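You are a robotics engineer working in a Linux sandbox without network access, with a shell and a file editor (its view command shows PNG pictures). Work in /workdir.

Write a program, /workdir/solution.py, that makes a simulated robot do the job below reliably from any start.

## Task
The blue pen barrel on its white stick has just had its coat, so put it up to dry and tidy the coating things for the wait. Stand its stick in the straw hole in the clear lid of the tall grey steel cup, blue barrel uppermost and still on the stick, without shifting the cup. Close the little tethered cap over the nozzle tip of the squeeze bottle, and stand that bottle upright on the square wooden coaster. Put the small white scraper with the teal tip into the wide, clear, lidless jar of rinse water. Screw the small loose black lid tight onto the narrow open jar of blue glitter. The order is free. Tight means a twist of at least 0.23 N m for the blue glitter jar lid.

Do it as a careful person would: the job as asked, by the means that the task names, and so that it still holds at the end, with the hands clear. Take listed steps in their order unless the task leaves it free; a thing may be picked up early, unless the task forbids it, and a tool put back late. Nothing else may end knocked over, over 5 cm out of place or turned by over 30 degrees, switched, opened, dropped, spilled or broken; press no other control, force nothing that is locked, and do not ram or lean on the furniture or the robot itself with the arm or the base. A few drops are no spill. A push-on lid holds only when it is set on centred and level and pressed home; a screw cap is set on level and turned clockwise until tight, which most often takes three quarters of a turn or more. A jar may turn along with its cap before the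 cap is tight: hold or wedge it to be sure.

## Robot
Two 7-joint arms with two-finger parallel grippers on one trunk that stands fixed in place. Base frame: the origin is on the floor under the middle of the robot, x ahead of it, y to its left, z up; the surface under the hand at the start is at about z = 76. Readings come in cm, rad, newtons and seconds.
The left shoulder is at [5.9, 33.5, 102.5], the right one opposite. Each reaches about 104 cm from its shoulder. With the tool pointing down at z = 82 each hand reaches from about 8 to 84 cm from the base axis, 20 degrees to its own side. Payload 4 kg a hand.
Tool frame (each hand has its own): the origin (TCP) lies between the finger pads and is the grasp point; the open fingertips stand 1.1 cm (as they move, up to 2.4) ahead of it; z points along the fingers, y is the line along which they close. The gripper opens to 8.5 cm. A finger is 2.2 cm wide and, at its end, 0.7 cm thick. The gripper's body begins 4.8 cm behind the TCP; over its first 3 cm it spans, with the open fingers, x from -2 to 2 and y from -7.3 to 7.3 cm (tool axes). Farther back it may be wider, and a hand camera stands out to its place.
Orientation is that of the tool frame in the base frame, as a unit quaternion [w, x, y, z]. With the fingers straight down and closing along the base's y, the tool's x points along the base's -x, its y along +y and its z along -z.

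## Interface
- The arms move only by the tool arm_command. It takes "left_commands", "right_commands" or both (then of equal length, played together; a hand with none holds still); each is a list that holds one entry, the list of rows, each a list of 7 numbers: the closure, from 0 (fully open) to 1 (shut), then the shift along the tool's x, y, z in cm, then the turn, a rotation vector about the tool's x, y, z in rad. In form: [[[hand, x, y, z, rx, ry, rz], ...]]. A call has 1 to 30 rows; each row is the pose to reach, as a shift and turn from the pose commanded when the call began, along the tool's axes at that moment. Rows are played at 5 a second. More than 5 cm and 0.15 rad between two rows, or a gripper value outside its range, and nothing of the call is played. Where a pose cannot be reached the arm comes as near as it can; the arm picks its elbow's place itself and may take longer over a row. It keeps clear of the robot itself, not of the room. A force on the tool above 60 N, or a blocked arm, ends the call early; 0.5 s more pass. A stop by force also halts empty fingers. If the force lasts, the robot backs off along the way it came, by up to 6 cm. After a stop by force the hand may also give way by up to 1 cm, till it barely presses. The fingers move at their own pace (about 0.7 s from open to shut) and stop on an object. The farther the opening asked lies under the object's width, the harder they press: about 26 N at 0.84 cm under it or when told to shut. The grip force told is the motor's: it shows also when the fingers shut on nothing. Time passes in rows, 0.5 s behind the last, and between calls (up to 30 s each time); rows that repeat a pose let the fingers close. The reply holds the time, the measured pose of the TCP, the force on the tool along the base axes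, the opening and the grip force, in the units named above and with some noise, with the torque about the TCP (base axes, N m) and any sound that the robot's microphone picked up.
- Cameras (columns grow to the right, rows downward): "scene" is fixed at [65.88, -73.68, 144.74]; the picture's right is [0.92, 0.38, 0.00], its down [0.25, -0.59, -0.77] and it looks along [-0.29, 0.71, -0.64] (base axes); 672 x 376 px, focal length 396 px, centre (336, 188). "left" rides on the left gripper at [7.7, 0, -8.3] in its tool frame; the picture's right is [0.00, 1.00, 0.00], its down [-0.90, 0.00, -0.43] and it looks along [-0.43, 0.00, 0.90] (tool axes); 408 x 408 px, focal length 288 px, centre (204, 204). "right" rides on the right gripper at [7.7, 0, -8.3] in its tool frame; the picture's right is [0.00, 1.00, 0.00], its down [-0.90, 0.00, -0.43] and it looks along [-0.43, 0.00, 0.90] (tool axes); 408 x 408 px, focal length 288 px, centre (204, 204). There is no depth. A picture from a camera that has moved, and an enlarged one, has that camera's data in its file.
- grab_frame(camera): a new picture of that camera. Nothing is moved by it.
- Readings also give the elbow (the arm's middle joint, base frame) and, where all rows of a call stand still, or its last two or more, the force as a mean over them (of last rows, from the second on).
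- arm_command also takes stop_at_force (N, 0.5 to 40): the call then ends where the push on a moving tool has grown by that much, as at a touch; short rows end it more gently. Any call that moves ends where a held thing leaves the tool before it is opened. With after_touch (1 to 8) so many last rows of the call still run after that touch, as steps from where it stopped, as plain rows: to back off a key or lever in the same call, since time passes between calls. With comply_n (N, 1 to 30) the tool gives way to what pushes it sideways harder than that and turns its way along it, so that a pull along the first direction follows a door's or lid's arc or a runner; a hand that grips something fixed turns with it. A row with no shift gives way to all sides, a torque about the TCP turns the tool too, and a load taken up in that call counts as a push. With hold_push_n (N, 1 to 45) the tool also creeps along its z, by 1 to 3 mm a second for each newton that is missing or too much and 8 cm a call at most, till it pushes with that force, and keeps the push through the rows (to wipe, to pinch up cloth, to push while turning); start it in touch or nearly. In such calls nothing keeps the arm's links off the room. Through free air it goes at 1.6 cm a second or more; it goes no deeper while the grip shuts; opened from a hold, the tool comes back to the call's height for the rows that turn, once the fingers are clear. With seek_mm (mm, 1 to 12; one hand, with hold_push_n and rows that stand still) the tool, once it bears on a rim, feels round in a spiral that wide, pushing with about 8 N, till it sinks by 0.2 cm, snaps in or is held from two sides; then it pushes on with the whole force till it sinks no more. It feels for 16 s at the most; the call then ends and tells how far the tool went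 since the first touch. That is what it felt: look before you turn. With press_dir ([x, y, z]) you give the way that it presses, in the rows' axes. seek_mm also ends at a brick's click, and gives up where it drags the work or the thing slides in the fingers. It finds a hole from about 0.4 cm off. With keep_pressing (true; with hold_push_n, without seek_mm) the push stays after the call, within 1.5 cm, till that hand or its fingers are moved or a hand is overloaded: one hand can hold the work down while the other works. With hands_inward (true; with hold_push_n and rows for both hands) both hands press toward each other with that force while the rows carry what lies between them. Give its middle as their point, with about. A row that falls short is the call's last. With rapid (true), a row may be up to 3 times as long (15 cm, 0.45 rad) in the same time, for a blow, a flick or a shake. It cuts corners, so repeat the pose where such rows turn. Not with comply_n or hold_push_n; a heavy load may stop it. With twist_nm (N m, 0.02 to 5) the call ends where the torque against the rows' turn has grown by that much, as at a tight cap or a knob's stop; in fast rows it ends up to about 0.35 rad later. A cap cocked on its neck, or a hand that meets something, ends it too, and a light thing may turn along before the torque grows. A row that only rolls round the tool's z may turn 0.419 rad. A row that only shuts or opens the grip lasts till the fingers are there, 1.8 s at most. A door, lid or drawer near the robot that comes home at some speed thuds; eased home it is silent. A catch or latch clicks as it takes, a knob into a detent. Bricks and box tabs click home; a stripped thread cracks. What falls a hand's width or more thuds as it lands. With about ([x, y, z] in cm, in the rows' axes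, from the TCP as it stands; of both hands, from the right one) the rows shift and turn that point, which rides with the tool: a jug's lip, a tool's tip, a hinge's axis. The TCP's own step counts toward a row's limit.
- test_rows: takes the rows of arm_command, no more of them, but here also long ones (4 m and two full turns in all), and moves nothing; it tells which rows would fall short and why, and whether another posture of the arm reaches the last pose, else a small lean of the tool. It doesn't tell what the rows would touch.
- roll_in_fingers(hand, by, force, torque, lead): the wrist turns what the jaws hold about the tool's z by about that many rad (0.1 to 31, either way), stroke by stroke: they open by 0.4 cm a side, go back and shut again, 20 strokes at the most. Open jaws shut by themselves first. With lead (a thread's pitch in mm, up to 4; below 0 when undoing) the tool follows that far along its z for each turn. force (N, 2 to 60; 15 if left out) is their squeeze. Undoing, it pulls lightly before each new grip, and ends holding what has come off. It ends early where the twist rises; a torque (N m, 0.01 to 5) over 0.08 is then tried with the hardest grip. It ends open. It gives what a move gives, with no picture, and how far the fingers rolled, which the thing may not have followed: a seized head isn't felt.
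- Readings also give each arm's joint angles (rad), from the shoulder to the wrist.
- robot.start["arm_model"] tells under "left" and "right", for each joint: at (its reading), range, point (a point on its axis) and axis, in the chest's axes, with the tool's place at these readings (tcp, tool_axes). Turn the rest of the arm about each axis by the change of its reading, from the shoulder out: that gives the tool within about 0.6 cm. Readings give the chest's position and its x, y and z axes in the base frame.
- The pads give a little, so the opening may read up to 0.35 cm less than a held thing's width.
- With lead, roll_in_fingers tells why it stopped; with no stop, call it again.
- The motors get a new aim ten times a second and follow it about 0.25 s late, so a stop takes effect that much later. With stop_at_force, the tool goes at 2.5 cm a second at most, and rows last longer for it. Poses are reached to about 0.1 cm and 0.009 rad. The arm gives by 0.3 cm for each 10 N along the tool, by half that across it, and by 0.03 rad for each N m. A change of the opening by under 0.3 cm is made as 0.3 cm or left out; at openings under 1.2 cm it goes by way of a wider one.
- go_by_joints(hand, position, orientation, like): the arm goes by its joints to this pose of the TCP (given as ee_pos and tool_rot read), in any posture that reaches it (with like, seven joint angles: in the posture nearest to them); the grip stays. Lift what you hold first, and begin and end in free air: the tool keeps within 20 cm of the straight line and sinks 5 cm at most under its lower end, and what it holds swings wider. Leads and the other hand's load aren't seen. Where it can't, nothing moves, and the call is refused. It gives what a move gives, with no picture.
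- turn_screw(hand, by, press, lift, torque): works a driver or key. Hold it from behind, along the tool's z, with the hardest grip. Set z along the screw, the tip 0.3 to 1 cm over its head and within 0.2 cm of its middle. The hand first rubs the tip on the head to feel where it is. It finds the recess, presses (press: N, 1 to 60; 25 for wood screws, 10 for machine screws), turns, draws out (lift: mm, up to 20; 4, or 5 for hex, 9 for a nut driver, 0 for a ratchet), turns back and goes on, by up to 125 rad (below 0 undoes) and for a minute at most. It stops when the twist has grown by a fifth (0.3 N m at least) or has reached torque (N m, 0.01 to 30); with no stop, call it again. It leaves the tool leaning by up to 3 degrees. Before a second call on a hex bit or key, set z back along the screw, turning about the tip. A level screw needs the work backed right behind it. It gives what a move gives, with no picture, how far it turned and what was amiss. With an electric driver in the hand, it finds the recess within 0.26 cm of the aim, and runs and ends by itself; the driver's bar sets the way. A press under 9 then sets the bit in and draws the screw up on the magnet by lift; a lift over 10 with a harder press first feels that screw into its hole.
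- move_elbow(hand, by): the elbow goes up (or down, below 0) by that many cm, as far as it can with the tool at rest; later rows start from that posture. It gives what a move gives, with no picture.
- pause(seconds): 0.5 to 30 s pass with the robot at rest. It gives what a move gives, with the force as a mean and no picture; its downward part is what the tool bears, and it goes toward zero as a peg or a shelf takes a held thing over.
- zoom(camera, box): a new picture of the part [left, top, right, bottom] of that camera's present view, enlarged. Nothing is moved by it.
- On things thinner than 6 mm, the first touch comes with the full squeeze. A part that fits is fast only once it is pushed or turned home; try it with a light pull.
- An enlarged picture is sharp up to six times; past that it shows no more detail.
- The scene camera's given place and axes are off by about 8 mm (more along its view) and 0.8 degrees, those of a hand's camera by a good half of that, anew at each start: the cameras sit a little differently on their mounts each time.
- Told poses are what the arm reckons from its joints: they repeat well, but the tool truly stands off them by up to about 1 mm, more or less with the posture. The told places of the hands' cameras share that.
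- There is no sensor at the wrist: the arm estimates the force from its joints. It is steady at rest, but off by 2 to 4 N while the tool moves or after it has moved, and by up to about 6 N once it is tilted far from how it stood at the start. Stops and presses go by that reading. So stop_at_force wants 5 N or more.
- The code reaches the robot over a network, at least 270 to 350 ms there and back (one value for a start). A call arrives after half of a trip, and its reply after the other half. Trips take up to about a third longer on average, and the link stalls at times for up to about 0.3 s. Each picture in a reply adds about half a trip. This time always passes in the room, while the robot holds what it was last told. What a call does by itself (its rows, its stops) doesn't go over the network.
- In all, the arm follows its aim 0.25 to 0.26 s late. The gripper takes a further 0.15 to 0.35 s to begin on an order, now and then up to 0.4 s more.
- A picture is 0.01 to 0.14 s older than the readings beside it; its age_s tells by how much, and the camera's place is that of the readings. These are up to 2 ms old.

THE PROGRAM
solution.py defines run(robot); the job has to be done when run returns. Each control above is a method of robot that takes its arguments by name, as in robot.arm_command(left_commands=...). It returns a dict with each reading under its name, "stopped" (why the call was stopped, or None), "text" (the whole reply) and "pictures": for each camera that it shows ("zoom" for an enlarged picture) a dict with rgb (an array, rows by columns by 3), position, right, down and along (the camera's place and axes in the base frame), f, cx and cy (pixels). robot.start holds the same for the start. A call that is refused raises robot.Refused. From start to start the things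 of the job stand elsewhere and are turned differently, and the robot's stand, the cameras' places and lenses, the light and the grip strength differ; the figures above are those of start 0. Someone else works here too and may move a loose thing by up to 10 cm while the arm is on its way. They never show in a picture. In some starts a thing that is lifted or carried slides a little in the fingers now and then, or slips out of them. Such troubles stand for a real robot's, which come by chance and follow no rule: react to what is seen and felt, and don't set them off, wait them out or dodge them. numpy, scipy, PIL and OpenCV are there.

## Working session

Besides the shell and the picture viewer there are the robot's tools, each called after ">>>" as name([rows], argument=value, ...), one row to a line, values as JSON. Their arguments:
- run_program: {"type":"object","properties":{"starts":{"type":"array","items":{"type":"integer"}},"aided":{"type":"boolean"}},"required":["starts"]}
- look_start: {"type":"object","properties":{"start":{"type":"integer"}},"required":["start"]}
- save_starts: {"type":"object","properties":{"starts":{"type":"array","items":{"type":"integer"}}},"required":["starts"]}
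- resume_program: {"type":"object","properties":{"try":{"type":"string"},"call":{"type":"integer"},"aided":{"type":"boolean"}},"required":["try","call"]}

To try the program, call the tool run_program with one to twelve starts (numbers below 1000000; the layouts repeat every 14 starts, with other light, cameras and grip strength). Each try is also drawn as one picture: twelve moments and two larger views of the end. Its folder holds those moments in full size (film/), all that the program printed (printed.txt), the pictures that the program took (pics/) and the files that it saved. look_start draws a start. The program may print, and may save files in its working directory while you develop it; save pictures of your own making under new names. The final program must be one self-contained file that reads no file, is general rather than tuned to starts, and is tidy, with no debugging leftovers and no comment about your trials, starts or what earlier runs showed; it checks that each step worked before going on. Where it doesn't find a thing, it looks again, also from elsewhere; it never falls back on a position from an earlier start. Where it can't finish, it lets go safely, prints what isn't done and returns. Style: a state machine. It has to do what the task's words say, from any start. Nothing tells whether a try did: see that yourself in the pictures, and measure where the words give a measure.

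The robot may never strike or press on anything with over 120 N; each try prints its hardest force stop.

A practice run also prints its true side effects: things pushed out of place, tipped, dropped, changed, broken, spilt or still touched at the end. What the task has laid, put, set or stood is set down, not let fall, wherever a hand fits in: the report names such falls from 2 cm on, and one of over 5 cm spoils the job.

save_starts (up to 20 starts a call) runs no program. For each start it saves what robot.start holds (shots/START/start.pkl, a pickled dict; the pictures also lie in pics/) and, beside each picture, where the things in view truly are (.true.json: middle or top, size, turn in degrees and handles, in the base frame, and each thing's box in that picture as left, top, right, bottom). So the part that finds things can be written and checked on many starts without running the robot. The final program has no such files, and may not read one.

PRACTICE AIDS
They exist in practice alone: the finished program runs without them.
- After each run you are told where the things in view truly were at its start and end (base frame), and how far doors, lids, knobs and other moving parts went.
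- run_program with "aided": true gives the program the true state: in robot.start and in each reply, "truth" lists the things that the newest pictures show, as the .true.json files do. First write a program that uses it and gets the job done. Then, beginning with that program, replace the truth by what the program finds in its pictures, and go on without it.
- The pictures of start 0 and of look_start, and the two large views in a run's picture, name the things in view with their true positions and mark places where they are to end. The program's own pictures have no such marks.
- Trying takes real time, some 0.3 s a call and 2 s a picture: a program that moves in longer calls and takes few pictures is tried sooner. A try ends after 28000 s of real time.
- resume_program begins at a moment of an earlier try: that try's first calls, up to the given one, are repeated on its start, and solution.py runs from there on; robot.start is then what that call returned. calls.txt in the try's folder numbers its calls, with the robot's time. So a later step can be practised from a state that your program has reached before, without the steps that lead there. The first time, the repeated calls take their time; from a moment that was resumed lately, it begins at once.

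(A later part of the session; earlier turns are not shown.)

```bash
cd /workdir && ls && wc -l src/*.py dev/*.py && cat src/a_base.py src/b_arm.py
```

```text
dev
pics
runs
shots
solution.py
src
start0
tools
view
   117 src/a_base.py
   333 src/b_arm.py
   235 src/c_cam.py
   224 src/d_see.py
   690 src/e_job.py
    36 dev/data.py
    21 dev/e1.py
    26 dev/e2.py
    21 dev/e3.py
    89 dev/e4.py
    22 dev/e5.py
   120 dev/lib0.py
    46 dev/mock.py
    41 dev/t_cal.py
    35 dev/t_cal2.py
    23 dev/t_cal3.py
    13 dev/t_cap.py
    21 dev/t_col.py
    25 dev/t_find.py
    13 dev/t_hold.py
    23 dev/t_scan.py
    41 dev/trace.py
    28 dev/util.py
  2243 total
"""Put a coated pen barrel up to dry and tidy the coating things.

Lengths are in cm, angles in rad, places in the base frame. The job is the state machine `Job` at the end.
"""
from collections import Counter
from dataclasses import dataclass

import cv2
import numpy as np
from scipy import ndimage
from scipy.optimize import least_squares, minimize
from scipy.spatial import cKDTree
from scipy.spatial.transform import Rotation

DEG = np.pi / 180
UP = np.array([0.0, 0.0, 1.0])

# The bench. Beyond its front strip stand things that are none of the job's; the arms pass over them.
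TABLE = 76.0
BENCH = (16.0, 88.0, -48.0, 66.0)
CLUTTER_FROM_X = 48.0
CLUTTER_TOP = TABLE + 14.0
BACK_LIMIT_X = 83.5
ROOF = TABLE + 21.5

# The things: heights over their feet, and how far from its free end the stick is gripped.
JAR_HEIGHT = 7.5
HOLE_HEIGHT = 17.1
COASTER_HEIGHT = 0.8
STICK_GRIP = 12.7

# The hand.
FULL_OPEN = 8.5
PAD_HALF_WIDTH = 1.1
WRIST_BACK = 31.0
CAMERA_PLACE = np.array([7.7, 0.0, -8.33])
CAMERA_TILT = 0.4458
CAMERA_F = 287.8
CAMERA_SIZE = 408


class Trouble(Exception):
    """A step did not work out."""


# ---------------------------------------------------------------- geometry

def unit(v):
    v = np.asarray(v, float)
    return v / (np.linalg.norm(v, axis=-1, keepdims=True) + 1e-12)


def heading(angle):
    angle = np.asarray(angle, float)
    return np.stack([np.cos(angle), np.sin(angle), np.zeros_like(angle)], -1)


def bearing(v):
    return float(np.arctan2(v[1], v[0]))


def circle(degrees):
    """Angles all round, so many degrees apart."""
    return np.arange(0, 360, degrees) * DEG


def wrap(angle):
    return (angle + np.pi) % (2 * np.pi) - np.pi


def at_height(place, z):
    return np.array([place[0], place[1], z], float)


def apart(a, b):
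    """Level distance between two places."""
    return float(np.hypot(a[0] - b[0], a[1] - b[1]))


def turn(axis, angle):
    return Rotation.from_rotvec(unit(axis) * angle).as_matrix()


def turn_between(a, b):
    """The shortest turn that takes direction a to direction b."""
    return turn(np.cross(a, b), np.arccos(np.clip(unit(a) @ unit(b), -1, 1)))


def tool_frame(azimuth, pitch, flipped=False):
    """Fingers toward `azimuth` and `pitch` below level, jaws level, camera above (below if flipped)."""
    ahead = heading(azimuth)
    z = ahead * np.cos(pitch) - UP * np.sin(pitch)
    x = (ahead * np.sin(pitch) + UP * np.cos(pitch)) * (-1 if flipped else 1)
    return np.column_stack([x, np.cross(z, x), z])


def fingertip_reach(width):
    """How far the fingertips stand ahead of the TCP at this opening."""
    return np.sqrt(5.7 ** 2 - (width / 2 - 0.55) ** 2) - 3.28


def hand_balls(width):
    """The hand as balls (x, y, z, radius) in the tool frame; the first four are the fingers."""
    tip, half = fingertip_reach(width), width / 2
    knuckle, crank = np.array([0, half + 2.1, tip - 5.2, 1.4]), np.array([0, 5.0 + 0.1 * width, -6.3 - 0.27 * width, 1.3])
    paired = [(0, half + 0.6, tip - 1.0, 1.0), (0, half + 0.6, tip - 2.9, 1.1), knuckle, crank, (knuckle + crank) / 2,
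              (0, half / 2 + 1.0, -6.0, 1.9), (0, 1.9, -8.0, 2.4), (5.8, 3.0, -15.2, 2.0)]
    single = [(0, 0, -12.5, 4.2), (0, 0, -16.5, 3.9), (0, 0, -21, 3.9), (0, 0, -26, 4.6), (0, 0, -WRIST_BACK, 5.4),
              (-3.8, 0, -10.2, 2.6), (8.0, 0, -10.0, 2.1), (5.8, 0, -15.2, 2.0)]
    return np.array([np.multiply(ball, (1, side, 1, 1)) for ball in paired for side in (1, -1)] + single)


def rod_balls(a, b, radius):
    count = int(np.linalg.norm(b - a) / 2.5) + 2
    return np.column_stack([np.linspace(a, b, count), np.full(count, radius)])


# ---------------------------------------------------------------- arms

class Chain:
    """Kinematics of one arm, for many postures at a time."""

    def __init__(self, model, chest):
        self.zero = np.array(model["at"])
        self.low, self.high = np.array(model["range"]).T
        self.points = np.vstack([model["point"], model["tcp"]]) + chest
        self.axes = unit(model["axis"])
        self.tool = Rotation.from_matrix(np.array(model["tool_axes"]).T).as_matrix()
        self.skew = np.array([np.cross(np.eye(3), axis) for axis in self.axes])
        span = np.array([1.9, 1.5, 1.5, np.pi, 2.6, np.pi, 0.0])
        seeds = np.random.default_rng(0).uniform(np.maximum(self.low, -span), np.minimum(self.high, span), (60000, 7))
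        _, frames, joints, _ = self.forward(seeds)
        useful = (joints[:, 5, 0] > 0) & (joints[:, 5, 2] > TABLE) & (joints[:, 3, 2] > joints[:, 5, 2] - 10)
        self.seeds, self.seed_frames = seeds[useful], frames[useful]
        self.seed_index = cKDTree(np.hstack([joints[useful, 5], 20 * frames[useful, :, 2]]))

    def forward(self, postures):
        """TCP places, tool frames, joint places and joint axes."""
        change = np.atleast_2d(postures) - self.zero
        count = len(change)
        sin, cos = np.sin(change)[..., None, None], np.cos(change)[..., None, None]
        joints, axes = np.empty((count, 7, 3)), np.empty((count, 7, 3))
        frame, place = np.broadcast_to(np.eye(3), (count, 3, 3)), self.points[0]
        for j, skew in enumerate(self.skew):
            joints[:, j], axes[:, j] = place, frame @ self.axes[j]
            frame = frame @ (np.eye(3) + sin[:, j] * skew + (1 - cos[:, j]) * (skew @ skew))
            place = place + frame @ (self.points[j + 1] - self.points[j])
        return place, frame @ self.tool, joints, axes

    def solve(self, places, frames, postures, rounds=25):
        """Postures near the given ones that reach the poses, and which of them do."""
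        postures = np.array(np.atleast_2d(postures), float)
        for left in range(rounds, -1, -1):
            place, frame, joints, axes = self.forward(postures)
            twist = Rotation.from_matrix(frames @ frame.transpose(0, 2, 1)).as_rotvec()
            error = np.hstack([(places - place) / 30, twist])
            if not left or np.abs(error).max() < 2e-4:
                return postures, np.linalg.norm(error, axis=1) < 2e-3
            effect = np.concatenate([np.cross(axes, place[:, None] - joints) / 30, axes], 2)
            normal = effect.transpose(0, 2, 1) @ effect + 2e-3 * np.eye(6)
            step = (effect @ np.linalg.solve(normal, error[..., None]))[..., 0]
            step *= np.minimum(1, 0.4 / (np.abs(step).max(1, keepdims=True) + 1e-9))
            postures = np.clip(postures + step, self.low + 0.04, self.high - 0.04)

    def guesses(self, places, frames, count):
        """`count` rough elbow-up postures for each pose."""
        keys = np.hstack([places - WRIST_BACK * frames[:, :, 2], 20 * frames[:, :, 2]])
        nearest = self.seed_index.query(keys, count)[1].ravel()
        postures, have = self.seeds[nearest], self.seed_frames[nearest]
        wanted = np.repeat(frames[:, :, 0], count, 0)
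        roll = np.arctan2((wanted * have[:, :, 1]).sum(1), (wanted * have[:, :, 0]).sum(1))
        postures[:, 6] = roll * np.sign(self.axes[6] @ self.tool[:, 2])
        return postures

    def travel(self, start, postures):
        """The length of the TCP's path from a posture to each of the others."""
        stations = np.linspace(start, postures, 5)
        places = self.forward(stations.reshape(-1, 7))[0].reshape(5, -1, 3)
        return np.linalg.norm(np.diff(places, axis=0), axis=2).sum(0)

    def slack(self, postures):
        """How far the tightest joint is from its end; a stretched elbow counts as an end."""
        room = np.minimum(postures - self.low, self.high - postures)
        return np.minimum(room.min(-1), (postures[..., 3] - 0.2) / 2)


@dataclass
class Plan:
    """Poses for an arm to pass, a posture for each, and what that costs."""
    arm: "Arm"
    poses: list
    postures: np.ndarray
    cost: float


def cheapest(plans, what):
    if not plans:
        raise Trouble(f"no way to {what}")
    return min(plans, key=lambda plan: plan.cost)


class Arm:
    """One arm with its hand: readings, collision-checked planning and moves."""

    def __init__(self, rig, side):
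        self.rig, self.side = rig, side
        self.sign = 1 if side == "left" else -1
        self.chain = Chain(rig.robot.start["arm_model"][side], np.array(rig.readings["chest position"]))
        self.closure = 0.0
        self.held = None
        self.way_out = []
        self.other = None
        self.parking = np.array([30.0, 50.0 * self.sign, TABLE + 36])
        upright = tool_frame(np.pi, 90 * DEG)[None]
        self.parked_posture = self.chain.solve(self.parking, upright, self.posture)[0]

    def reading(self, name):
        return np.array(self.rig.readings[f"{self.side}_{name}"], float)

    @property
    def place(self):
        return self.reading("ee_pos")

    @property
    def frame(self):
        return Rotation.from_quat(np.roll(self.reading("tool_rot"), -1)).as_matrix()

    @property
    def posture(self):
        return self.reading("joint angles")

    @property
    def width(self):
        return float(self.reading("gripper_width"))

    @property
    def grips(self):
        """Whether the fingers still press on the held thing."""
        return bool(self.held) and abs(self.width - self.held.width) < 0.4 and self.reading("finger_force") > 3

    @property
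    def shoulder(self):
        return self.chain.points[1]

    def to_tool(self, places):
        return (np.asarray(places) - self.place) @ self.frame

    def to_base(self, places):
        return np.asarray(places) @ self.frame.T + self.place

    # Planning

    def balls(self, postures, width=None, load=None):
        """Middles and radii of the balls of hand, load and links, and how far behind the TCP each is."""
        place, frame, joints, _ = self.chain.forward(postures)
        if load is None:
            load = self.held.balls if self.held else np.zeros((0, 4))
        hand = hand_balls(np.clip(self.width if width is None else width, 0, FULL_OPEN))
        carried = np.vstack([hand, load])
        upper = np.linspace(joints[:, 1], joints[:, 3], 7, axis=1)
        fore = np.linspace(joints[:, 3], joints[:, 5], 6, axis=1)[:, 1:-1]
        middles = np.concatenate([place[:, None] + carried[:, :3] @ frame.transpose(0, 2, 1), upper, fore], 1)
        radii = np.concatenate([carried[:, 3], np.full(7, 6.5), np.full(4, 5.2)])
        behind = np.concatenate([-hand[:, 2], np.zeros(len(load)), np.full(11, np.inf)])
        behind[:4] = 0
        return middles, radii, behind

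    def clearance(self, postures, width=None, load=None, touching=(), other=None):
        """Least free distance in each posture. Fingers and load may meet the bench and the things in `touching`."""
        middles, radii, behind = self.balls(postures, width, load)
        x, y, z = np.moveaxis(middles, -1, 0)
        gap = np.where(behind > 0, np.minimum(z - TABLE + 0.5, self.rig.back_limit - x), np.inf)
        gap = np.minimum(gap, np.where(behind > 19, np.maximum(z - CLUTTER_TOP, CLUTTER_FROM_X - x), np.inf))
        for name, cx, cy, radius, top in self.rig.obstacles(self):
            out, over = np.hypot(x - cx, y - cy) - radius, z - top
            distance = np.where((out > 0) & (over > 0), np.hypot(out, over), np.maximum(out, over))
            if name in touching:
                distance = np.where(behind > 0, distance + 1.0, np.inf)
            gap = np.minimum(gap, distance)
        others, their_radii, _ = self.other.balls(self.other.posture) if other is None else other
        for middle, radius in zip(others.reshape(-1, 3), np.tile(their_radii, len(others))):
            gap = np.minimum(gap, np.sqrt((x - middle[0]) ** 2 + (y - middle[1]) ** 2 + (z - middle[2]) ** 2) - radius)
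        return (gap - radii).min(1)

    def rate(self, options, costs=0.0, margin=1.0, start=None, tries=6, **scene):
        """Cost and postures of each option, a list of poses to be passed in straight lines; inf where it can't be."""
        places = np.array([[pose[0] for pose in option] for option in options])
        frames = np.array([[pose[1] for pose in option] for option in options])
        start = self.posture if start is None else start
        owner = np.repeat(np.arange(len(options)), tries)
        track = self.chain.guesses(places[:, 0], frames[:, 0], tries)[:, None]
        track[::tries] = start
        room = np.full(len(owner), np.inf)
        best_cost, best_track = np.full(len(options), np.inf), np.zeros((*places.shape[:2], 7))
        for k in range(places.shape[1]):
            postures, good = self.chain.solve(places[owner, k], frames[owner, k], track[:, -1])
            good &= self.chain.slack(postures) > 0.08
            if k:
                good &= np.abs(postures - track[:, -1]).max(1) < 1.7
            if good.any():
                room[good] = np.minimum(room[good], self.clearance(postures[good], **scene))
            good &= room > margin
            if not good.any():
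                return best_cost, best_track
            owner, room, track = owner[good], room[good], np.concatenate([track, postures[:, None]], 1)[good]
        track = track[:, 1:]
        cost = (np.broadcast_to(costs, len(options))[owner] + 0.5 * np.maximum(0, 3.5 - room)
                + 8 * np.maximum(0, 0.35 - self.chain.slack(track).min(1))
                + 3 * np.maximum(0, 0.35 - np.abs(track[..., 5]).min(1))
                + 0.3 * np.abs(track[:, 0, 2]) + 0.25 * np.abs(track[:, 0] - start).max(1)
                + 0.02 * self.chain.travel(start, track[:, 0]))
        for i in np.argsort(-cost):
            best_cost[owner[i]], best_track[owner[i]] = cost[i], track[i]
        return best_cost, best_track

    def plans(self, options, costs=0.0, **rules):
        """The plans for all options that can be done, cheapest first."""
        cost, tracks = self.rate(options, costs, **rules)
        return [Plan(self, options[i], tracks[i], cost[i]) for i in np.argsort(cost) if np.isfinite(cost[i])]

    def leg_is_clear(self, a, b, need_a, need_b):
        """Whether the joint-wise straight way is free; near its ends it need be no freer than they are."""
        postures = np.linspace(a, b, int(np.abs(b - a).max() / 0.04) + 3)
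        place = self.chain.forward(postures)[0]
        from_a, from_b = (np.linalg.norm(place - end, axis=1) for end in (place[0], place[-1]))
        need = np.minimum(3.0, np.minimum(need_a + 0.15 * from_a, need_b + 0.15 * from_b))
        return bool((self.flying_room(postures) > need).all())

    def flying_room(self, postures):
        middles, radii, _ = self.balls(postures)
        ground = TABLE + np.interp(middles[..., 0], (CLUTTER_FROM_X, CLUTTER_FROM_X + 14), (1.5, 7))
        return np.minimum(self.clearance(postures), (middles[..., 2] - radii - ground).min(1))

    def route(self, goal):
        """Postures that lead clear of everything to the goal."""
        start = self.posture
        need_start, need_goal = np.minimum(3.0, self.flying_room(np.array([start, goal])) - 0.4)
        if self.leg_is_clear(start, goal, need_start, need_goal):
            return [goal]
        rng = np.random.default_rng(1)
        share = rng.uniform(0, 1, (600, 1))
        vias = start + share * (goal - start) + rng.normal(size=(600, 7)) * rng.uniform(0.05, 0.6, (600, 1))
        vias = np.clip(vias, self.chain.low + 0.15, self.chain.high - 0.15)
        vias = vias[self.flying_room(vias) > 4]
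        detours = sum(np.linalg.norm(vias - end, axis=1) + 0.04 * self.chain.travel(end, vias) for end in (start, goal))
        vias = vias[np.argsort(detours)[:150]]
        outward, inward = [], []
        for via in vias:
            leaves, arrives = self.leg_is_clear(start, via, need_start, 3), self.leg_is_clear(via, goal, 3, need_goal)
            if leaves and arrives:
                return [via, goal]
            outward += [via] * leaves
            inward += [via] * arrives
        for first in outward[:12]:
            for second in inward[:12]:
                if self.leg_is_clear(first, second, 3, 3):
                    return [first, second, goal]
        raise Trouble(f"no clear way for the {self.side} arm")

    # Moving

    def fly(self, goal):
        """Go through free air to a posture."""
        for posture in self.route(goal):
            self.fly_leg(posture)

    def fly_leg(self, goal, splits=3):
        start = self.posture
        if np.abs(goal - start).max() < 0.004:
            return
        places, frames, _, _ = self.chain.forward(np.linspace(start, goal, 15))
        bulge = np.linalg.norm(places - np.linspace(places[0], places[-1], 15), axis=1).max()
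        sag = min(places[0, 2], places[-1, 2]) - places[:, 2].min()
        if not splits or (bulge < 15 and sag < 3.5):
            try:
                reply = self.rig.call("go_by_joints", hand=self.side, position=places[-1].tolist(), like=goal.tolist(),
                                      orientation=np.roll(Rotation.from_matrix(frames[-1]).as_quat(), 1).tolist())
                if reply["stopped"]:
                    raise Trouble(f"the {self.side} arm was stopped: {reply['stopped']}")
                return
            except self.rig.robot.Refused as refusal:
                if not splits:
                    raise Trouble(f"the {self.side} arm would not go: {refusal}") from refusal
        self.fly_leg((start + goal) / 2, splits - 1)
        self.fly_leg(goal, splits - 1)

    def play(self, rows, **options):
        rows = [[float(value) for value in row] for row in rows]
        return self.rig.call("arm_command", **{f"{self.side}_commands": [rows]}, **options)

    def follow(self, poses, step=3.0, swing=0.12, rest=0, **options):
        """Pass through the poses in straight lines; returns the last reply."""
        path, (place, frame) = [], (self.place, self.frame)
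        for next_place, next_frame in poses:
            twist = Rotation.from_matrix(next_frame @ frame.T).as_rotvec()
            count = int(max(1, np.ceil(np.linalg.norm(next_place - place) / step), np.ceil(np.linalg.norm(twist) / swing)))
            path += [(place + (next_place - place) * share, Rotation.from_rotvec(twist * share).as_matrix() @ frame)
                     for share in np.arange(1, count + 1) / count]
            place, frame = path[-1]
        path += path[-1:] * rest
        origin, axes = self.place, self.frame
        for first in range(0, len(path), 30):
            part = path[first:first + 30]
            reply = self.play([[self.closure, *((p - origin) @ axes), *Rotation.from_matrix(axes.T @ f).as_rotvec()]
                               for p, f in part], **options)
            if reply["stopped"]:
                break
            origin, axes = part[-1]
        return reply

    def move(self, place, frame=None, **options):
        """A straight move through free air."""
        reply = self.follow([(place, self.frame if frame is None else frame)], **options)
        if reply["stopped"] or np.linalg.norm(self.place - place) > 1.0:
            raise Trouble(f"the {self.side} hand fell short: {reply['stopped'] or 'out of reach'}")

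    def ease(self, *poses, step=0.5):
        """Pass slowly through poses close to things, where nothing should resist."""
        reply = self.follow(poses, step=step, stop_at_force=12)
        if reply["stopped"] or np.linalg.norm(self.place - poses[-1][0]) > 0.6:
            raise Trouble(f"the {self.side} hand did not get through: {reply['stopped'] or 'out of reach'}")

    def lower(self, z, step=0.2):
        """Go slowly down to a height at most; whether a touch ended it."""
        return bool(self.follow([(at_height(self.place, z), self.frame)], step=step, stop_at_force=5.5)["stopped"])

    def jaws(self, width, rows=1):
        """Set the opening, by degrees if there are several rows."""
        closures = np.linspace(1 - self.width / FULL_OPEN, 1 - width / FULL_OPEN, rows + 1)[1:].clip(0, 1)
        self.closure = closures[-1]
        self.play([[closure, 0, 0, 0, 0, 0, 0] for closure in closures])

    def let_go(self, by):
        """Open gently by so many cm."""
        self.jaws(self.width + by, rows=6)
        self.held = None

    def back_out(self):
        """Leave a tight place by the way noted on going in."""
        poses, self.way_out = self.way_out, []
        if poses:
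            self.follow(poses, step=1.0)

    def park(self):
        """Wait high up at the arm's own side."""
        if np.linalg.norm(self.place - self.parking) > 3:
            options = [[(self.parking, tool_frame(azimuth, pitch * DEG))] for azimuth in circle(30) for pitch in (90, 70)]
            self.fly(cheapest(self.plans(options), "park").postures[0])
```

```bash
cd /workdir && cat src/c_cam.py
```

```text
# ---------------------------------------------------------------- cameras

def ramp(value, zero, one):
    return np.clip((value - zero) / (one - zero), 0, 1)


def edge_field(rgb):
    """Cosine and sine of twice the gradient's angle: about 1 long on any clear edge, 0 on plain ground."""
    gx, gy = (cv2.Scharr(rgb, cv2.CV_32F, *order, scale=1 / 32) for order in ((1, 0), (0, 1)))
    xx, xy, yy = (cv2.GaussianBlur((a * b).sum(2), (0, 0), 0.9) for a, b in ((gx, gx), (gx, gy), (gy, gy)))
    power = xx + yy
    floor = cv2.GaussianBlur(power, (0, 0), 2.5) + 2 * np.percentile(power, 35) + 0.05
    return 1.5 * np.dstack([xx - yy, 2 * xy]) / (power + floor)[..., None]


def colour_map(rgb, name):
    """From 0 to 1, how well each pixel of a white-balanced picture has the named colour."""
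    r, g, b = np.moveaxis(rgb / (rgb.sum(2, keepdims=True) + 30), 2, 0)
    if name == "teal":
        return ramp(g - r, 0.06, 0.15) * ramp(b - g, 0.07, 0.04) * ramp(b - g, -0.06, -0.03)
    if name == "blue":
        return ramp(g - r, 0.027, 0.06) * ramp(b - g, 0.0, 0.025) * ramp(b - 2 * g + r, 0.06, 0.03)
    if name == "wood":
        return ramp(r - g, 0.005, 0.02) * ramp(g - b, 0.03, 0.055)
    if name == "cream":
        return ramp(g - b, 0.006, 0.02) * ramp(r - g, 0.03, 0.018)
    light = rgb.mean(2)
    return ramp(light / np.percentile(light, 10), 1.7, 2.6)


class Lens:
    """What is learned about one camera: its mounting error (a shift and a turn) and its colour cast."""

    def __init__(self, name, rgb):
        self.name, self.mount, self.pairs = name, np.zeros(6), 0
        pixels = np.reshape(rgb, (-1, 3)) + 1.0
        pixels = pixels[pixels.max(1) < 252]
        bright = pixels[pixels.sum(1) >= np.percentile(pixels.sum(1), 88)]
        self.cast = np.median(bright / bright.mean(1, keepdims=True), 0).astype(np.float32)

    def calibrate(self, pictures):
        """Take the mounting error from these pictures if they show it better than any before."""
        mount, pairs = fit_mount(pictures)
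        if pairs > self.pairs:
            self.mount, self.pairs = mount[:6], pairs
        for picture in pictures:
            picture.remount(self.mount)


class Picture:
    """A picture with its camera's corrected pose."""

    def __init__(self, data, lens, robot_balls):
        self.data, self.lens, self.robot_balls = data, lens, robot_balls
        self.rgb = np.ascontiguousarray(data["rgb"], np.uint8)
        self.grey = cv2.cvtColor(self.rgb, cv2.COLOR_RGB2GRAY).astype(np.float32)
        self.f, self.centre = data["f"], np.array([data["cx"], data["cy"]]) - 0.5
        self.remount(lens.mount)

    def remount(self, mount):
        told = np.column_stack([self.data["right"], self.data["down"], self.data["along"]])
        self.place = np.array(self.data["position"]) + told @ mount[:3]
        self.axes = told @ Rotation.from_rotvec(mount[3:6]).as_matrix()
        self.cache = {}

    def project(self, places):
        local = (np.asarray(places) - self.place) @ self.axes
        return self.centre + self.f * local[..., :2] / np.maximum(local[..., 2:], 1e-3)

    def rays(self, pixels):
        flat = (np.asarray(pixels) - self.centre) / self.f
        return flat @ self.axes[:, :2].T + self.axes[:, 2]

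    def on_level(self, pixels, z):
        rays = self.rays(pixels)
        return self.place + rays * (z - self.place[2]) / np.minimum(rays[..., 2:], -1e-3)

    def scale(self, places):
        """Pixels to the cm at these places."""
        return self.f / np.maximum(1.0, (np.asarray(places) - self.place) @ self.axes[:, 2])

    def sample(self, layer, pixels, outside=0.0):
        pixels = np.clip(pixels, -1e4, 1e4).astype(np.float32)
        grid = pixels.reshape(-1, pixels.shape[-2] if pixels.ndim > 2 else 1, 2)
        values = np.concatenate([cv2.remap(layer, grid[i:i + 30000], None, cv2.INTER_LINEAR, borderValue=[outside] * 4)
                                 for i in range(0, len(grid), 30000)])
        return values.reshape(pixels.shape[:-1] + layer.shape[2:])

    @property
    def free(self):
        """1 where the robot does not hide the room, else 0."""
        if "free" not in self.cache:
            rows, columns = self.grey.shape
            rays = unit(self.rays(np.stack(np.meshgrid(np.arange(1, columns, 3), np.arange(1, rows, 3)), -1)))
            offsets = self.robot_balls[:, :3] - self.place
            distance, radii = np.linalg.norm(offsets, axis=1), self.robot_balls[:, 3] + 0.3
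            outside = distance > radii + 1.5
            hidden = (rays @ offsets[outside].T > np.sqrt(distance[outside] ** 2 - radii[outside] ** 2)).any(-1)
            self.cache["free"] = cv2.resize((~hidden).astype(np.float32), (columns, rows))
        return self.cache["free"]

    def sees(self, places):
        return self.sample(self.free, self.project(places)) > 0.9

    def layer(self, name, blur=0.0):
        """The edge field or a colour's map, blurred by about so many pixels."""
        level = int(np.round(2 * np.log2(max(blur, 0.5))))
        if (name, level) not in self.cache:
            if level > -2:
                self.cache[name, level] = cv2.GaussianBlur(self.layer(name), (0, 0), 2 ** (level / 2))
            else:
                smooth = cv2.GaussianBlur(self.rgb / self.lens.cast, (0, 0), 0.9)
                self.cache[name, level] = edge_field(smooth) if name == "edges" else colour_map(smooth, name)
        return self.cache[name, level]

    def specks(self):
        """Pixels of small, lone, bright dots on a dark ground."""
        if "specks" not in self.cache:
            ground = cv2.medianBlur(self.grey.astype(np.uint8), 9)
            lift = cv2.GaussianBlur(self.grey - ground, (0, 0), 0.9)
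            fence = np.pad(np.zeros((7, 7), np.uint8), 2, constant_values=1)
            peaks = ((lift == cv2.dilate(lift, np.ones((5, 5)))) & (lift > max(2, 9 * np.median(np.abs(lift))))
                     & (lift > 2 * cv2.dilate(np.abs(lift), fence)) & (ground < 140) & (self.free > 0.5))
            v, u = np.add(np.nonzero(peaks[5:-5, 5:-5]), 5)

            def vertex(before, after):
                return 0.5 * (before - after) / (before + after - 2 * lift[v, u] - 1e-6)
            self.cache["specks"] = np.column_stack([u + vertex(lift[v, u - 1], lift[v, u + 1]),
                                                    v + vertex(lift[v - 1, u], lift[v + 1, u])])
        return self.cache["specks"]


def fit_mount(pictures):
    """The mounting error that makes the specks on the bench coincide in all pictures, and the count of pairs."""
    specks = [picture.specks() for picture in pictures]

    def on_bench(guess):
        for picture in pictures:
            picture.remount(guess)
        return [picture.on_level(dots, TABLE + guess[6])[:, :2] for picture, dots in zip(pictures, specks)]

    def misfit(guess):
        spots = on_bench(guess)
        prior = guess / (1, 1, 1, 0.02, 0.02, 0.02, 0.3)
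        return np.concatenate([(spots[i][a] - spots[j][b]).ravel() / 0.04 for i, j, a, b in pairs] + [prior])

    mount, pairs = np.zeros(7), []
    for search, agree in ((3.5, 0.35), (0.6, 0.25), (0.2, 0.2)):
        spots, pairs = on_bench(mount), []
        for i in range(len(pictures)):
            for j in range(i):
                offsets = spots[i][:, None] - spots[j][None]
                a, b = np.nonzero(np.linalg.norm(offsets, axis=2) < search)
                votes = np.linalg.norm(offsets[a, b][:, None] - offsets[a, b][None], axis=2) < agree
                if len(a) and votes.sum(1).max() >= 6 + len(a) / 50:
                    winners = votes[votes.sum(1).argmax()]
                    pairs.append((i, j, a[winners], b[winners]))
        mount = least_squares(misfit, mount, loss="soft_l1").x
    return mount, sum(len(pair[2]) for pair in pairs)


def view_pose(target, azimuth, dip, distance, flipped=False):
    """The tool pose whose camera sees the target clear of the fingers, along `azimuth` and `dip` below level."""
    lead = CAMERA_TILT - 0.2
    frame = tool_frame(azimuth, dip + (lead if flipped else -lead), flipped)
    sight = frame @ [-np.sin(lead), 0, np.cos(lead)]
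    return np.asarray(target) - distance * sight - frame @ CAMERA_PLACE, frame


class Rig:
    """The robot: its latest readings, its arms and cameras, and the upright things that it must keep clear of."""

    def __init__(self, robot):
        self.robot, self.readings = robot, robot.start
        self.left, self.right = self.arms = Arm(self, "left"), Arm(self, "right")
        self.left.other, self.right.other = self.right, self.left
        self.lenses = {camera: Lens(camera, data["rgb"]) for camera, data in robot.start["pictures"].items()}
        self.standing, self.back_limit = {}, BACK_LIMIT_X
        self.first = {camera: self.picture(data, camera) for camera, data in robot.start["pictures"].items()}

    def call(self, control, **arguments):
        reply = getattr(self.robot, control)(**arguments)
        if "left_ee_pos" in reply:
            self.readings = reply
        return reply

    def obstacles(self, arm):
        """Upright cylinders (name, x, y, radius, top)."""
        x, y, z = arm.other.shoulder
        return ([(name, *cylinder) for name, cylinders in self.standing.items() for cylinder in cylinders]
                + [("trunk", -5.5, 0.0, 3.0, np.inf), ("other arm's foot", x, y, 5.0, z)])

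    def picture(self, data, camera):
        balls = [arm.balls(arm.posture, load=np.zeros((0, 4))) for arm in self.arms]
        return Picture(data, self.lenses[camera], np.vstack([np.column_stack([b[0][0], b[1]]) for b in balls]))

    def grab(self, arm):
        return self.picture(self.call("grab_frame", camera=arm.side)["pictures"][arm.side], arm.side)

    def zoom(self, arm, target, radius):
        """An enlarged picture of what lies within `radius` of the target, by a hand's camera."""
        mount = self.lenses[arm.side].mount
        sin, cos = np.sin(CAMERA_TILT), np.cos(CAMERA_TILT)
        local = (arm.to_tool(target) - CAMERA_PLACE) @ [[0, -cos, -sin], [1, 0, 0], [0, -sin, cos]] - mount[:3]
        local = local @ Rotation.from_rotvec(mount[3:6]).as_matrix()
        scale = CAMERA_F / max(local[2], 1.0)
        half = int(np.clip(radius * scale, CAMERA_SIZE / 12, CAMERA_SIZE / 2))
        if half > 0.45 * CAMERA_SIZE:
            return self.grab(arm)
        u, v = (int(value) for value in np.clip(CAMERA_SIZE / 2 + scale * local[:2], half, CAMERA_SIZE - half))
        reply = self.call("zoom", camera=arm.side, box=[u - half, v - half, u + half, v + half])
        return self.picture(reply["pictures"]["zoom"], arm.side)

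    def look(self, arm, target, azimuth, dip, distance, radius=np.inf, leeway=20 * DEG):
        """A list with the picture from as near the wished view as the arm's camera comes; empty if that is not near."""
        views = [(swing, tip, farther) for swing in np.linspace(-leeway, leeway, 7)
                 for tip in np.array([0, -10, 10, -20, 20]) * DEG for farther in (0, 6, 14)]
        plans = arm.plans([[view_pose(target, azimuth + swing, dip + tip, distance + farther)] for swing, tip, farther in views],
                          [0.7 * abs(swing) / leeway + 4 * abs(tip) + 0.1 * farther
                           + 3 * self.hidden(arm, target, azimuth + swing, dip + tip, distance + farther)
                           for swing, tip, farther in views], margin=3.0)
        if not plans:
            return []
        arm.fly(plans[0].postures[0])
        return [self.zoom(arm, target, radius)]

    def hidden(self, arm, target, azimuth, dip, distance):
        """Whether the other arm or some other standing thing is in the line of sight."""
        sight = target - np.arange(3, distance, 2)[:, None] * tool_frame(azimuth, dip)[:, 2]
        middles, radii, _ = arm.other.balls(arm.other.posture, load=np.zeros((0, 4)))
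        return (np.linalg.norm(sight[:, None] - middles, axis=2) < radii + 1.5).any() or any(
            apart(target, (x, y)) > radius and ((np.hypot(*(sight[:, :2] - (x, y)).T) < radius + 1.5) & (sight[:, 2] < top + 1.5)).any()
            for _, x, y, radius, top in self.obstacles(arm))
```

```bash
cd /workdir && cat src/d_see.py
```

```text
# ---------------------------------------------------------------- finding things

def ring(radius, z, count=24):
    """Edge bits (place, tangent, sideways offset in the picture) of a level circle."""
    angles = np.arange(count) * 2 * np.pi / count
    return np.column_stack([radius * heading(angles) + z * UP, heading(angles + np.pi / 2), np.zeros(count)])


def line(corners, spacing):
    """Edge bits along a chain of corners."""
    bits = []
    for a, b in zip(np.array(corners[:-1], float), np.array(corners[1:], float)):
        count = max(1, round(np.linalg.norm(b - a) / spacing))
        bits += [(*(a + (b - a) * (i + 0.5) / count), *unit(b - a), 0) for i in range(count)]
    return np.array(bits)


def flanks(a, b, radii, spacing):
    """Edge bits of both sides of a round rod, as they show from any view."""
    bits = line([a, b], spacing)
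    bits[:, 6] = np.linspace(*np.broadcast_to(radii, 2), len(bits))
    return np.vstack([bits, bits * (1, 1, 1, 1, 1, 1, -1)])


def dots(*axes):
    """All combinations of the values, as rows."""
    return np.stack(np.meshgrid(*axes), -1).reshape(-1, len(axes)).astype(float)


def level(corners, z):
    return [(x, y, z) for x, y in corners]


@dataclass
class Sighting:
    """Where a shape was seen, and how well."""
    shape: "Shape"
    place: np.ndarray
    frame: np.ndarray
    score: float

    @property
    def azimuth(self):
        return bearing(self.frame[:, 0])

    @property
    def sure(self):
        return self.score > self.shape.sure

    def point(self, *local):
        return self.place + self.frame @ local


class Shape:
    """A thing's look in its own frame: edge bits, and patches (colour, weight, places) that have or lack a colour."""

    def __init__(self, edges, patches=(), sure=0.4):
        self.edges, self.patches, self.sure = np.vstack(edges), patches, sure

    def shifted(self, by):
        return Shape([self.edges + (*by, 0, 0, 0, 0)], [(*patch[:2], patch[2] + by) for patch in self.patches], self.sure)

    def match(self, pictures, places, frames, blur):
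        """The score of each pose, with edges and colours blurred by so many cm."""
        groups = [self.edges[:, :3]] + [patch[2] for patch in self.patches]
        spots = [(places[:, None] + group @ frames.transpose(0, 2, 1)).astype(np.float32) for group in groups]
        ahead = spots[0] + (0.1 * self.edges[:, 3:6] @ frames.transpose(0, 2, 1)).astype(np.float32)
        middles = spots[0].mean(1)
        sums, seen = np.zeros((2, len(groups), len(places)))
        for picture in pictures:
            shown = picture.sees(spots[0][:, ::len(self.edges) // 6]).any(1)
            if not shown.any():
                continue
            softness = blur * np.median(picture.scale(middles[shown]))
            for k, group in enumerate(spots):
                pixels = picture.project(group[shown])
                if k:
                    values = picture.sample(picture.layer(self.patches[k - 1][0], softness), pixels)
                else:
                    tx, ty = np.moveaxis(unit(picture.project(ahead[shown]) - pixels), -1, 0)
                    pixels += np.stack([ty, -tx], -1) * (self.edges[:, 6] * picture.scale(group[shown]))[..., None]
                    field = picture.sample(picture.layer("edges", softness), pixels)
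                    values = field[..., 0] * (ty * ty - tx * tx) - 2 * field[..., 1] * tx * ty
                weights = picture.sample(picture.free, pixels)
                sums[k, shown] += (values * weights).mean(1)
                seen[k, shown] += weights.mean(1)
        return np.array([1.0] + [patch[1] for patch in self.patches]) @ (sums / (seen + 0.15 * np.sqrt(len(pictures))))

    def fit(self, pictures, posing, guesses, steps, blur):
        """The best sighting that ever finer steps lead to from the guesses; `posing` turns guesses into poses."""
        rng = np.random.default_rng(0)
        steps, keep = np.array(steps, float), 64
        while True:
            scores = np.concatenate([self.match(pictures, *posing(guesses[i:i + 3000]), blur)
                                     for i in range(0, len(guesses), 3000)])
            guesses = guesses[np.argsort(-scores)[:keep]]
            if blur < 0.012:
                places, frames = posing(guesses[:1])
                return Sighting(self, places[0], frames[0], float(scores.max()))
            jitter = rng.uniform(-0.8, 0.8, (len(guesses), 5 * len(steps), len(steps))) * steps
            guesses = np.vstack([guesses, *(guesses[:, None] + jitter)])
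            steps, blur, keep = 0.62 * steps, 0.62 * blur, max(4, keep // 2)


def lying_at(z):
    """The posing of guesses (x, y, azimuth) at a height."""
    return lambda guesses: (guesses * (1, 1, 0) + z * UP, Rotation.from_rotvec(guesses * UP).as_matrix())


def best_of(sightings):
    """The clearest of the sightings that are sure, or None."""
    return max((seen for seen in sightings if seen.sure), key=lambda seen: seen.score, default=None)


@dataclass(eq=False)
class Thing:
    """A thing on the bench.

    shapes: its ways to look. lift: its origin's height. body: (radius, height) of the cylinders to keep clear of.
    mark: for a thing that is not round, (colour, size, place along x) of the spot by which it is first noticed.
    rod: (one end, other end, radius) of the room that it takes when carried.
    """
    name: str
    shapes: list
    lift: float = 0.0
    body: tuple = ()
    mark: tuple = None
    rod: tuple = None

    def find(self, pictures, near=None, within=0.0, floor=TABLE):
        """Its sighting within a distance of a place, or anywhere on the bench; None if it is not clearly seen."""
        z, step = floor + self.lift, 0.6
        if near is None:
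            spots = dots(np.arange(*BENCH[:2], step), np.arange(*BENCH[2:], step), z)
        else:
            step = min(step, within / 6)
            span = np.arange(-within, within + step, step)
            spots = dots(near[0] + span, near[1] + span, z)
        guesses, swing = (self.turned_guesses(pictures, spots), 5 * DEG) if self.mark else (spots * (1, 1, 0), 0.0)
        return best_of(shape.fit(pictures, lying_at(z), guesses, (step, step, swing), 0.7 * step) for shape in self.shapes)

    def refind(self, pictures, last):
        """Its sighting if it still is about as it was last seen, else None."""
        span, swing = np.arange(-4, 5) * 0.2, 2 * DEG if self.mark else 0.0
        guesses = dots(last.place[0] + span, last.place[1] + span, last.azimuth + np.unique(np.arange(-2, 3) * swing))
        return best_of([last.shape.fit(pictures, lying_at(last.place[2]), guesses, (0.2, 0.2, swing), 0.14)])

    def balls(self, place, frame):
        return rod_balls(place + frame @ self.rod[0], place + frame @ self.rod[1], self.rod[2])

    def turned_guesses(self, pictures, spots):
        colour, size, offset = self.mark
        sums, seen = np.zeros((2, len(spots)))
        for picture in pictures:
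            shown = picture.sees(spots)
            if shown.any():
                blur = size * np.median(picture.scale(spots[shown]))
                standing_out = picture.layer(colour, blur) - picture.layer(colour, 2.5 * blur)
                sums += shown * picture.sample(standing_out, picture.project(spots))
                seen += shown
        likely = spots[np.argsort(-sums / (seen + 0.5))[:120]]
        return np.vstack([(likely - offset * heading(azimuth)) * (1, 1, 0) + azimuth * UP for azimuth in circle(6)])


def scraper_shape(side):
    handle = np.array([(-5.4, -0.7), (-5.2, -1.05), (1.05, -1.2), (4.05, -0.85), (4.45, -0.35), (4.1, 0.65), (3.05, 1.25),
                       (-4.65, 1.05), (-5.1, 0.65), (-5.4, -0.7)]) * (1, side)
    tip = np.array([(3.35, 1.15), (3.35, 2.0), (5.45, 2.2), (4.6, -0.5)]) * (1, side)
    return Shape([line(level(handle, 0.1), 0.7), line(level(tip, 0.1), 0.5)],
                 [("teal", 0.4, dots((3.9, 4.3, 4.7), (1.3 * side, 1.7 * side), 0.1)),
                  ("pale", 0.2, dots(np.arange(-4.5, 4), 0, 0.4)), ("teal", -0.4, dots(np.arange(-4.5, 3), 0, 0.4))], sure=0.7)


def square(half, z):
    return level([(half, half), (-half, half), (-half, -half), (half, -half), (half, half)], z)


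GLITTER = ("blue", 0.3, dots((-0.7, 0.7), (-0.7, 0.7), (1.0, 2.0)))
OPEN_JAR = Shape([ring(2.0, JAR_HEIGHT), ring(2.05, 0.2, 12)], [GLITTER], sure=0.5)
LIDDED_JAR = Shape([ring(2.32, JAR_HEIGHT + 0.3), ring(2.05, 0.2, 12)],
                   [GLITTER, ("pale", -0.4, ring(1.7, JAR_HEIGHT + 0.3, 12)[:, :3])], sure=0.4)
STAND = Thing("phone stand", [Shape([ring(8.0, 0.6, 30), flanks(8 * UP, 17 * UP, 1.35, 1.0)],
                                    [("pale", -0.4, ring(6.0, 1.2, 10)[:, :3])], sure=0.3)], body=((5.0, 52.0),))
CUP = Thing("cup", [Shape([ring(4.8, 18.0), ring(4.15, 18.0), ring(0.87, HOLE_HEIGHT, 12)], sure=0.35)], body=((5.3, 18.0),))
WATER_JAR = Thing("water jar", [Shape([ring(3.6, 9.0, 32), ring(3.65, 0.1, 16)], sure=0.35)], body=((3.7, 9.0),))
GLITTER_JAR = Thing("glitter jar", [OPEN_JAR, LIDDED_JAR], body=((2.3, 7.8),))
BOTTLE = Thing("bottle", [Shape([ring(2.1, 16.5, 10), ring(3.03, 13.9, 12), ring(2.9, 11.1, 14), ring(3.05, 0.4, 8),
                                 flanks(UP, 13 * UP, 3.05, 1.2), flanks(15.3 * UP, 16.3 * UP, 2.15, 0.5),
                                 flanks(17.7 * UP, 19.9 * UP, (0.45, 0.3), 0.6)],
                                [("cream", 0.25, dots((-1.2, 1.2), (-1.2, 1.2), (2.5, 5.5, 8.5))),
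                                 ("cream", -0.25, ring(8.0, 8.0, 12)[:, :3])], sure=0.35)],
               body=((3.2, 15.0), (2.3, 17.3), (1.3, 20.6)), rod=(3 * UP, 16 * UP, 3.2))
LID = Thing("black lid", [Shape([ring(2.32, 1.18, 36)], [("pale", -0.4, ring(1.4, 1.2, 8)[:, :3])], sure=0.35)],
            rod=(UP, 1.2 * UP, 2.3))
COASTER = Thing("coaster", [Shape([line(square(5.0, 0.85), 1.0)],
                                  [("wood", 0.5, line(square(4.0, 0.9), 2.0)[:, :3]),
                                   ("wood", -0.5, line(square(6.5, 0.1), 3.0)[:, :3])], sure=0.55)], mark=("wood", 2.5, 0.0))
SCRAPER = Thing("scraper", [scraper_shape(1), scraper_shape(-1)], lift=0.5, mark=("teal", 0.7, 4.4),
                rod=((-4.5, 0, 0), (4.3, 0, 0), 1.8))
PEN = Thing("pen", [Shape([flanks((0, 0, 0), (15.5, 0, 0), 0.35, 0.8), flanks((15.5, 0, 0), (29.5, 0, 0), 0.53, 1.0)],
                          [("blue", 0.6, dots([*np.arange(15.7, 22.4, 0.4), *np.arange(26.5, 29.4, 0.4)], 0, 0)),
                           ("blue", -0.4, dots([*np.arange(12.9, 15.4, 0.4), *np.arange(29.7, 32, 0.4)], 0, 0))], sure=0.62)
                    .shifted((-STICK_GRIP, 0, 0))],
            lift=0.68, mark=("blue", 0.4, 19 - STICK_GRIP), rod=((-STICK_GRIP, 0, 0), (29.5 - STICK_GRIP, 0, 0), 1.0))

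# The bottle's top from near, and the tip cap with its strap as they stand when shut, seen from their hinge.
NOZZLE = Thing("nozzle", [Shape([ring(0.19, 19.95, 12), ring(2.15, 16.5, 20), ring(3.0, 13.7, 20),
                                 flanks(17.7 * UP, 19.8 * UP, (0.46, 0.3), 0.25), flanks(15.4 * UP, 16.3 * UP, 2.17, 0.3)], sure=0.17)])
HINGE = np.array([0.85, 0.0, 17.3])
STRAP = np.array([(1.15, 0.07, 17.7), (1.33, 0.07, 19.1), (1.1, 0.07, 20.1), (0.45, 0.07, 20.5)])
TIP_CAP = Shape([flanks(19.05 * UP, 20.15 * UP, 0.46, 0.14), ring(0.46, 19.02, 10), ring(0.38, 20.27, 10), line(STRAP, 0.35),
                 line(STRAP * (1, -1, 1), 0.35), flanks((0.63, 0, 17.7), (0.75, 0, 19.0), 0.07, 0.3)], sure=0.2).shifted(-HINGE)


def find_tip_cap(pictures, bottle):
    """The sighting of the bottle's tip cap, or None."""
    def posing(guesses):
        turned = Rotation.from_rotvec(guesses[:, :1] * UP)
        return bottle.place + turned.apply(HINGE), (turned * Rotation.from_rotvec(guesses[:, 1:] * (0, 1, 0))).as_matrix()

    guesses = dots(circle(4), np.arange(0, 101, 4) * DEG)
    return best_of([TIP_CAP.fit(pictures, posing, guesses, (4 * DEG, 4 * DEG), 0.07)])
```

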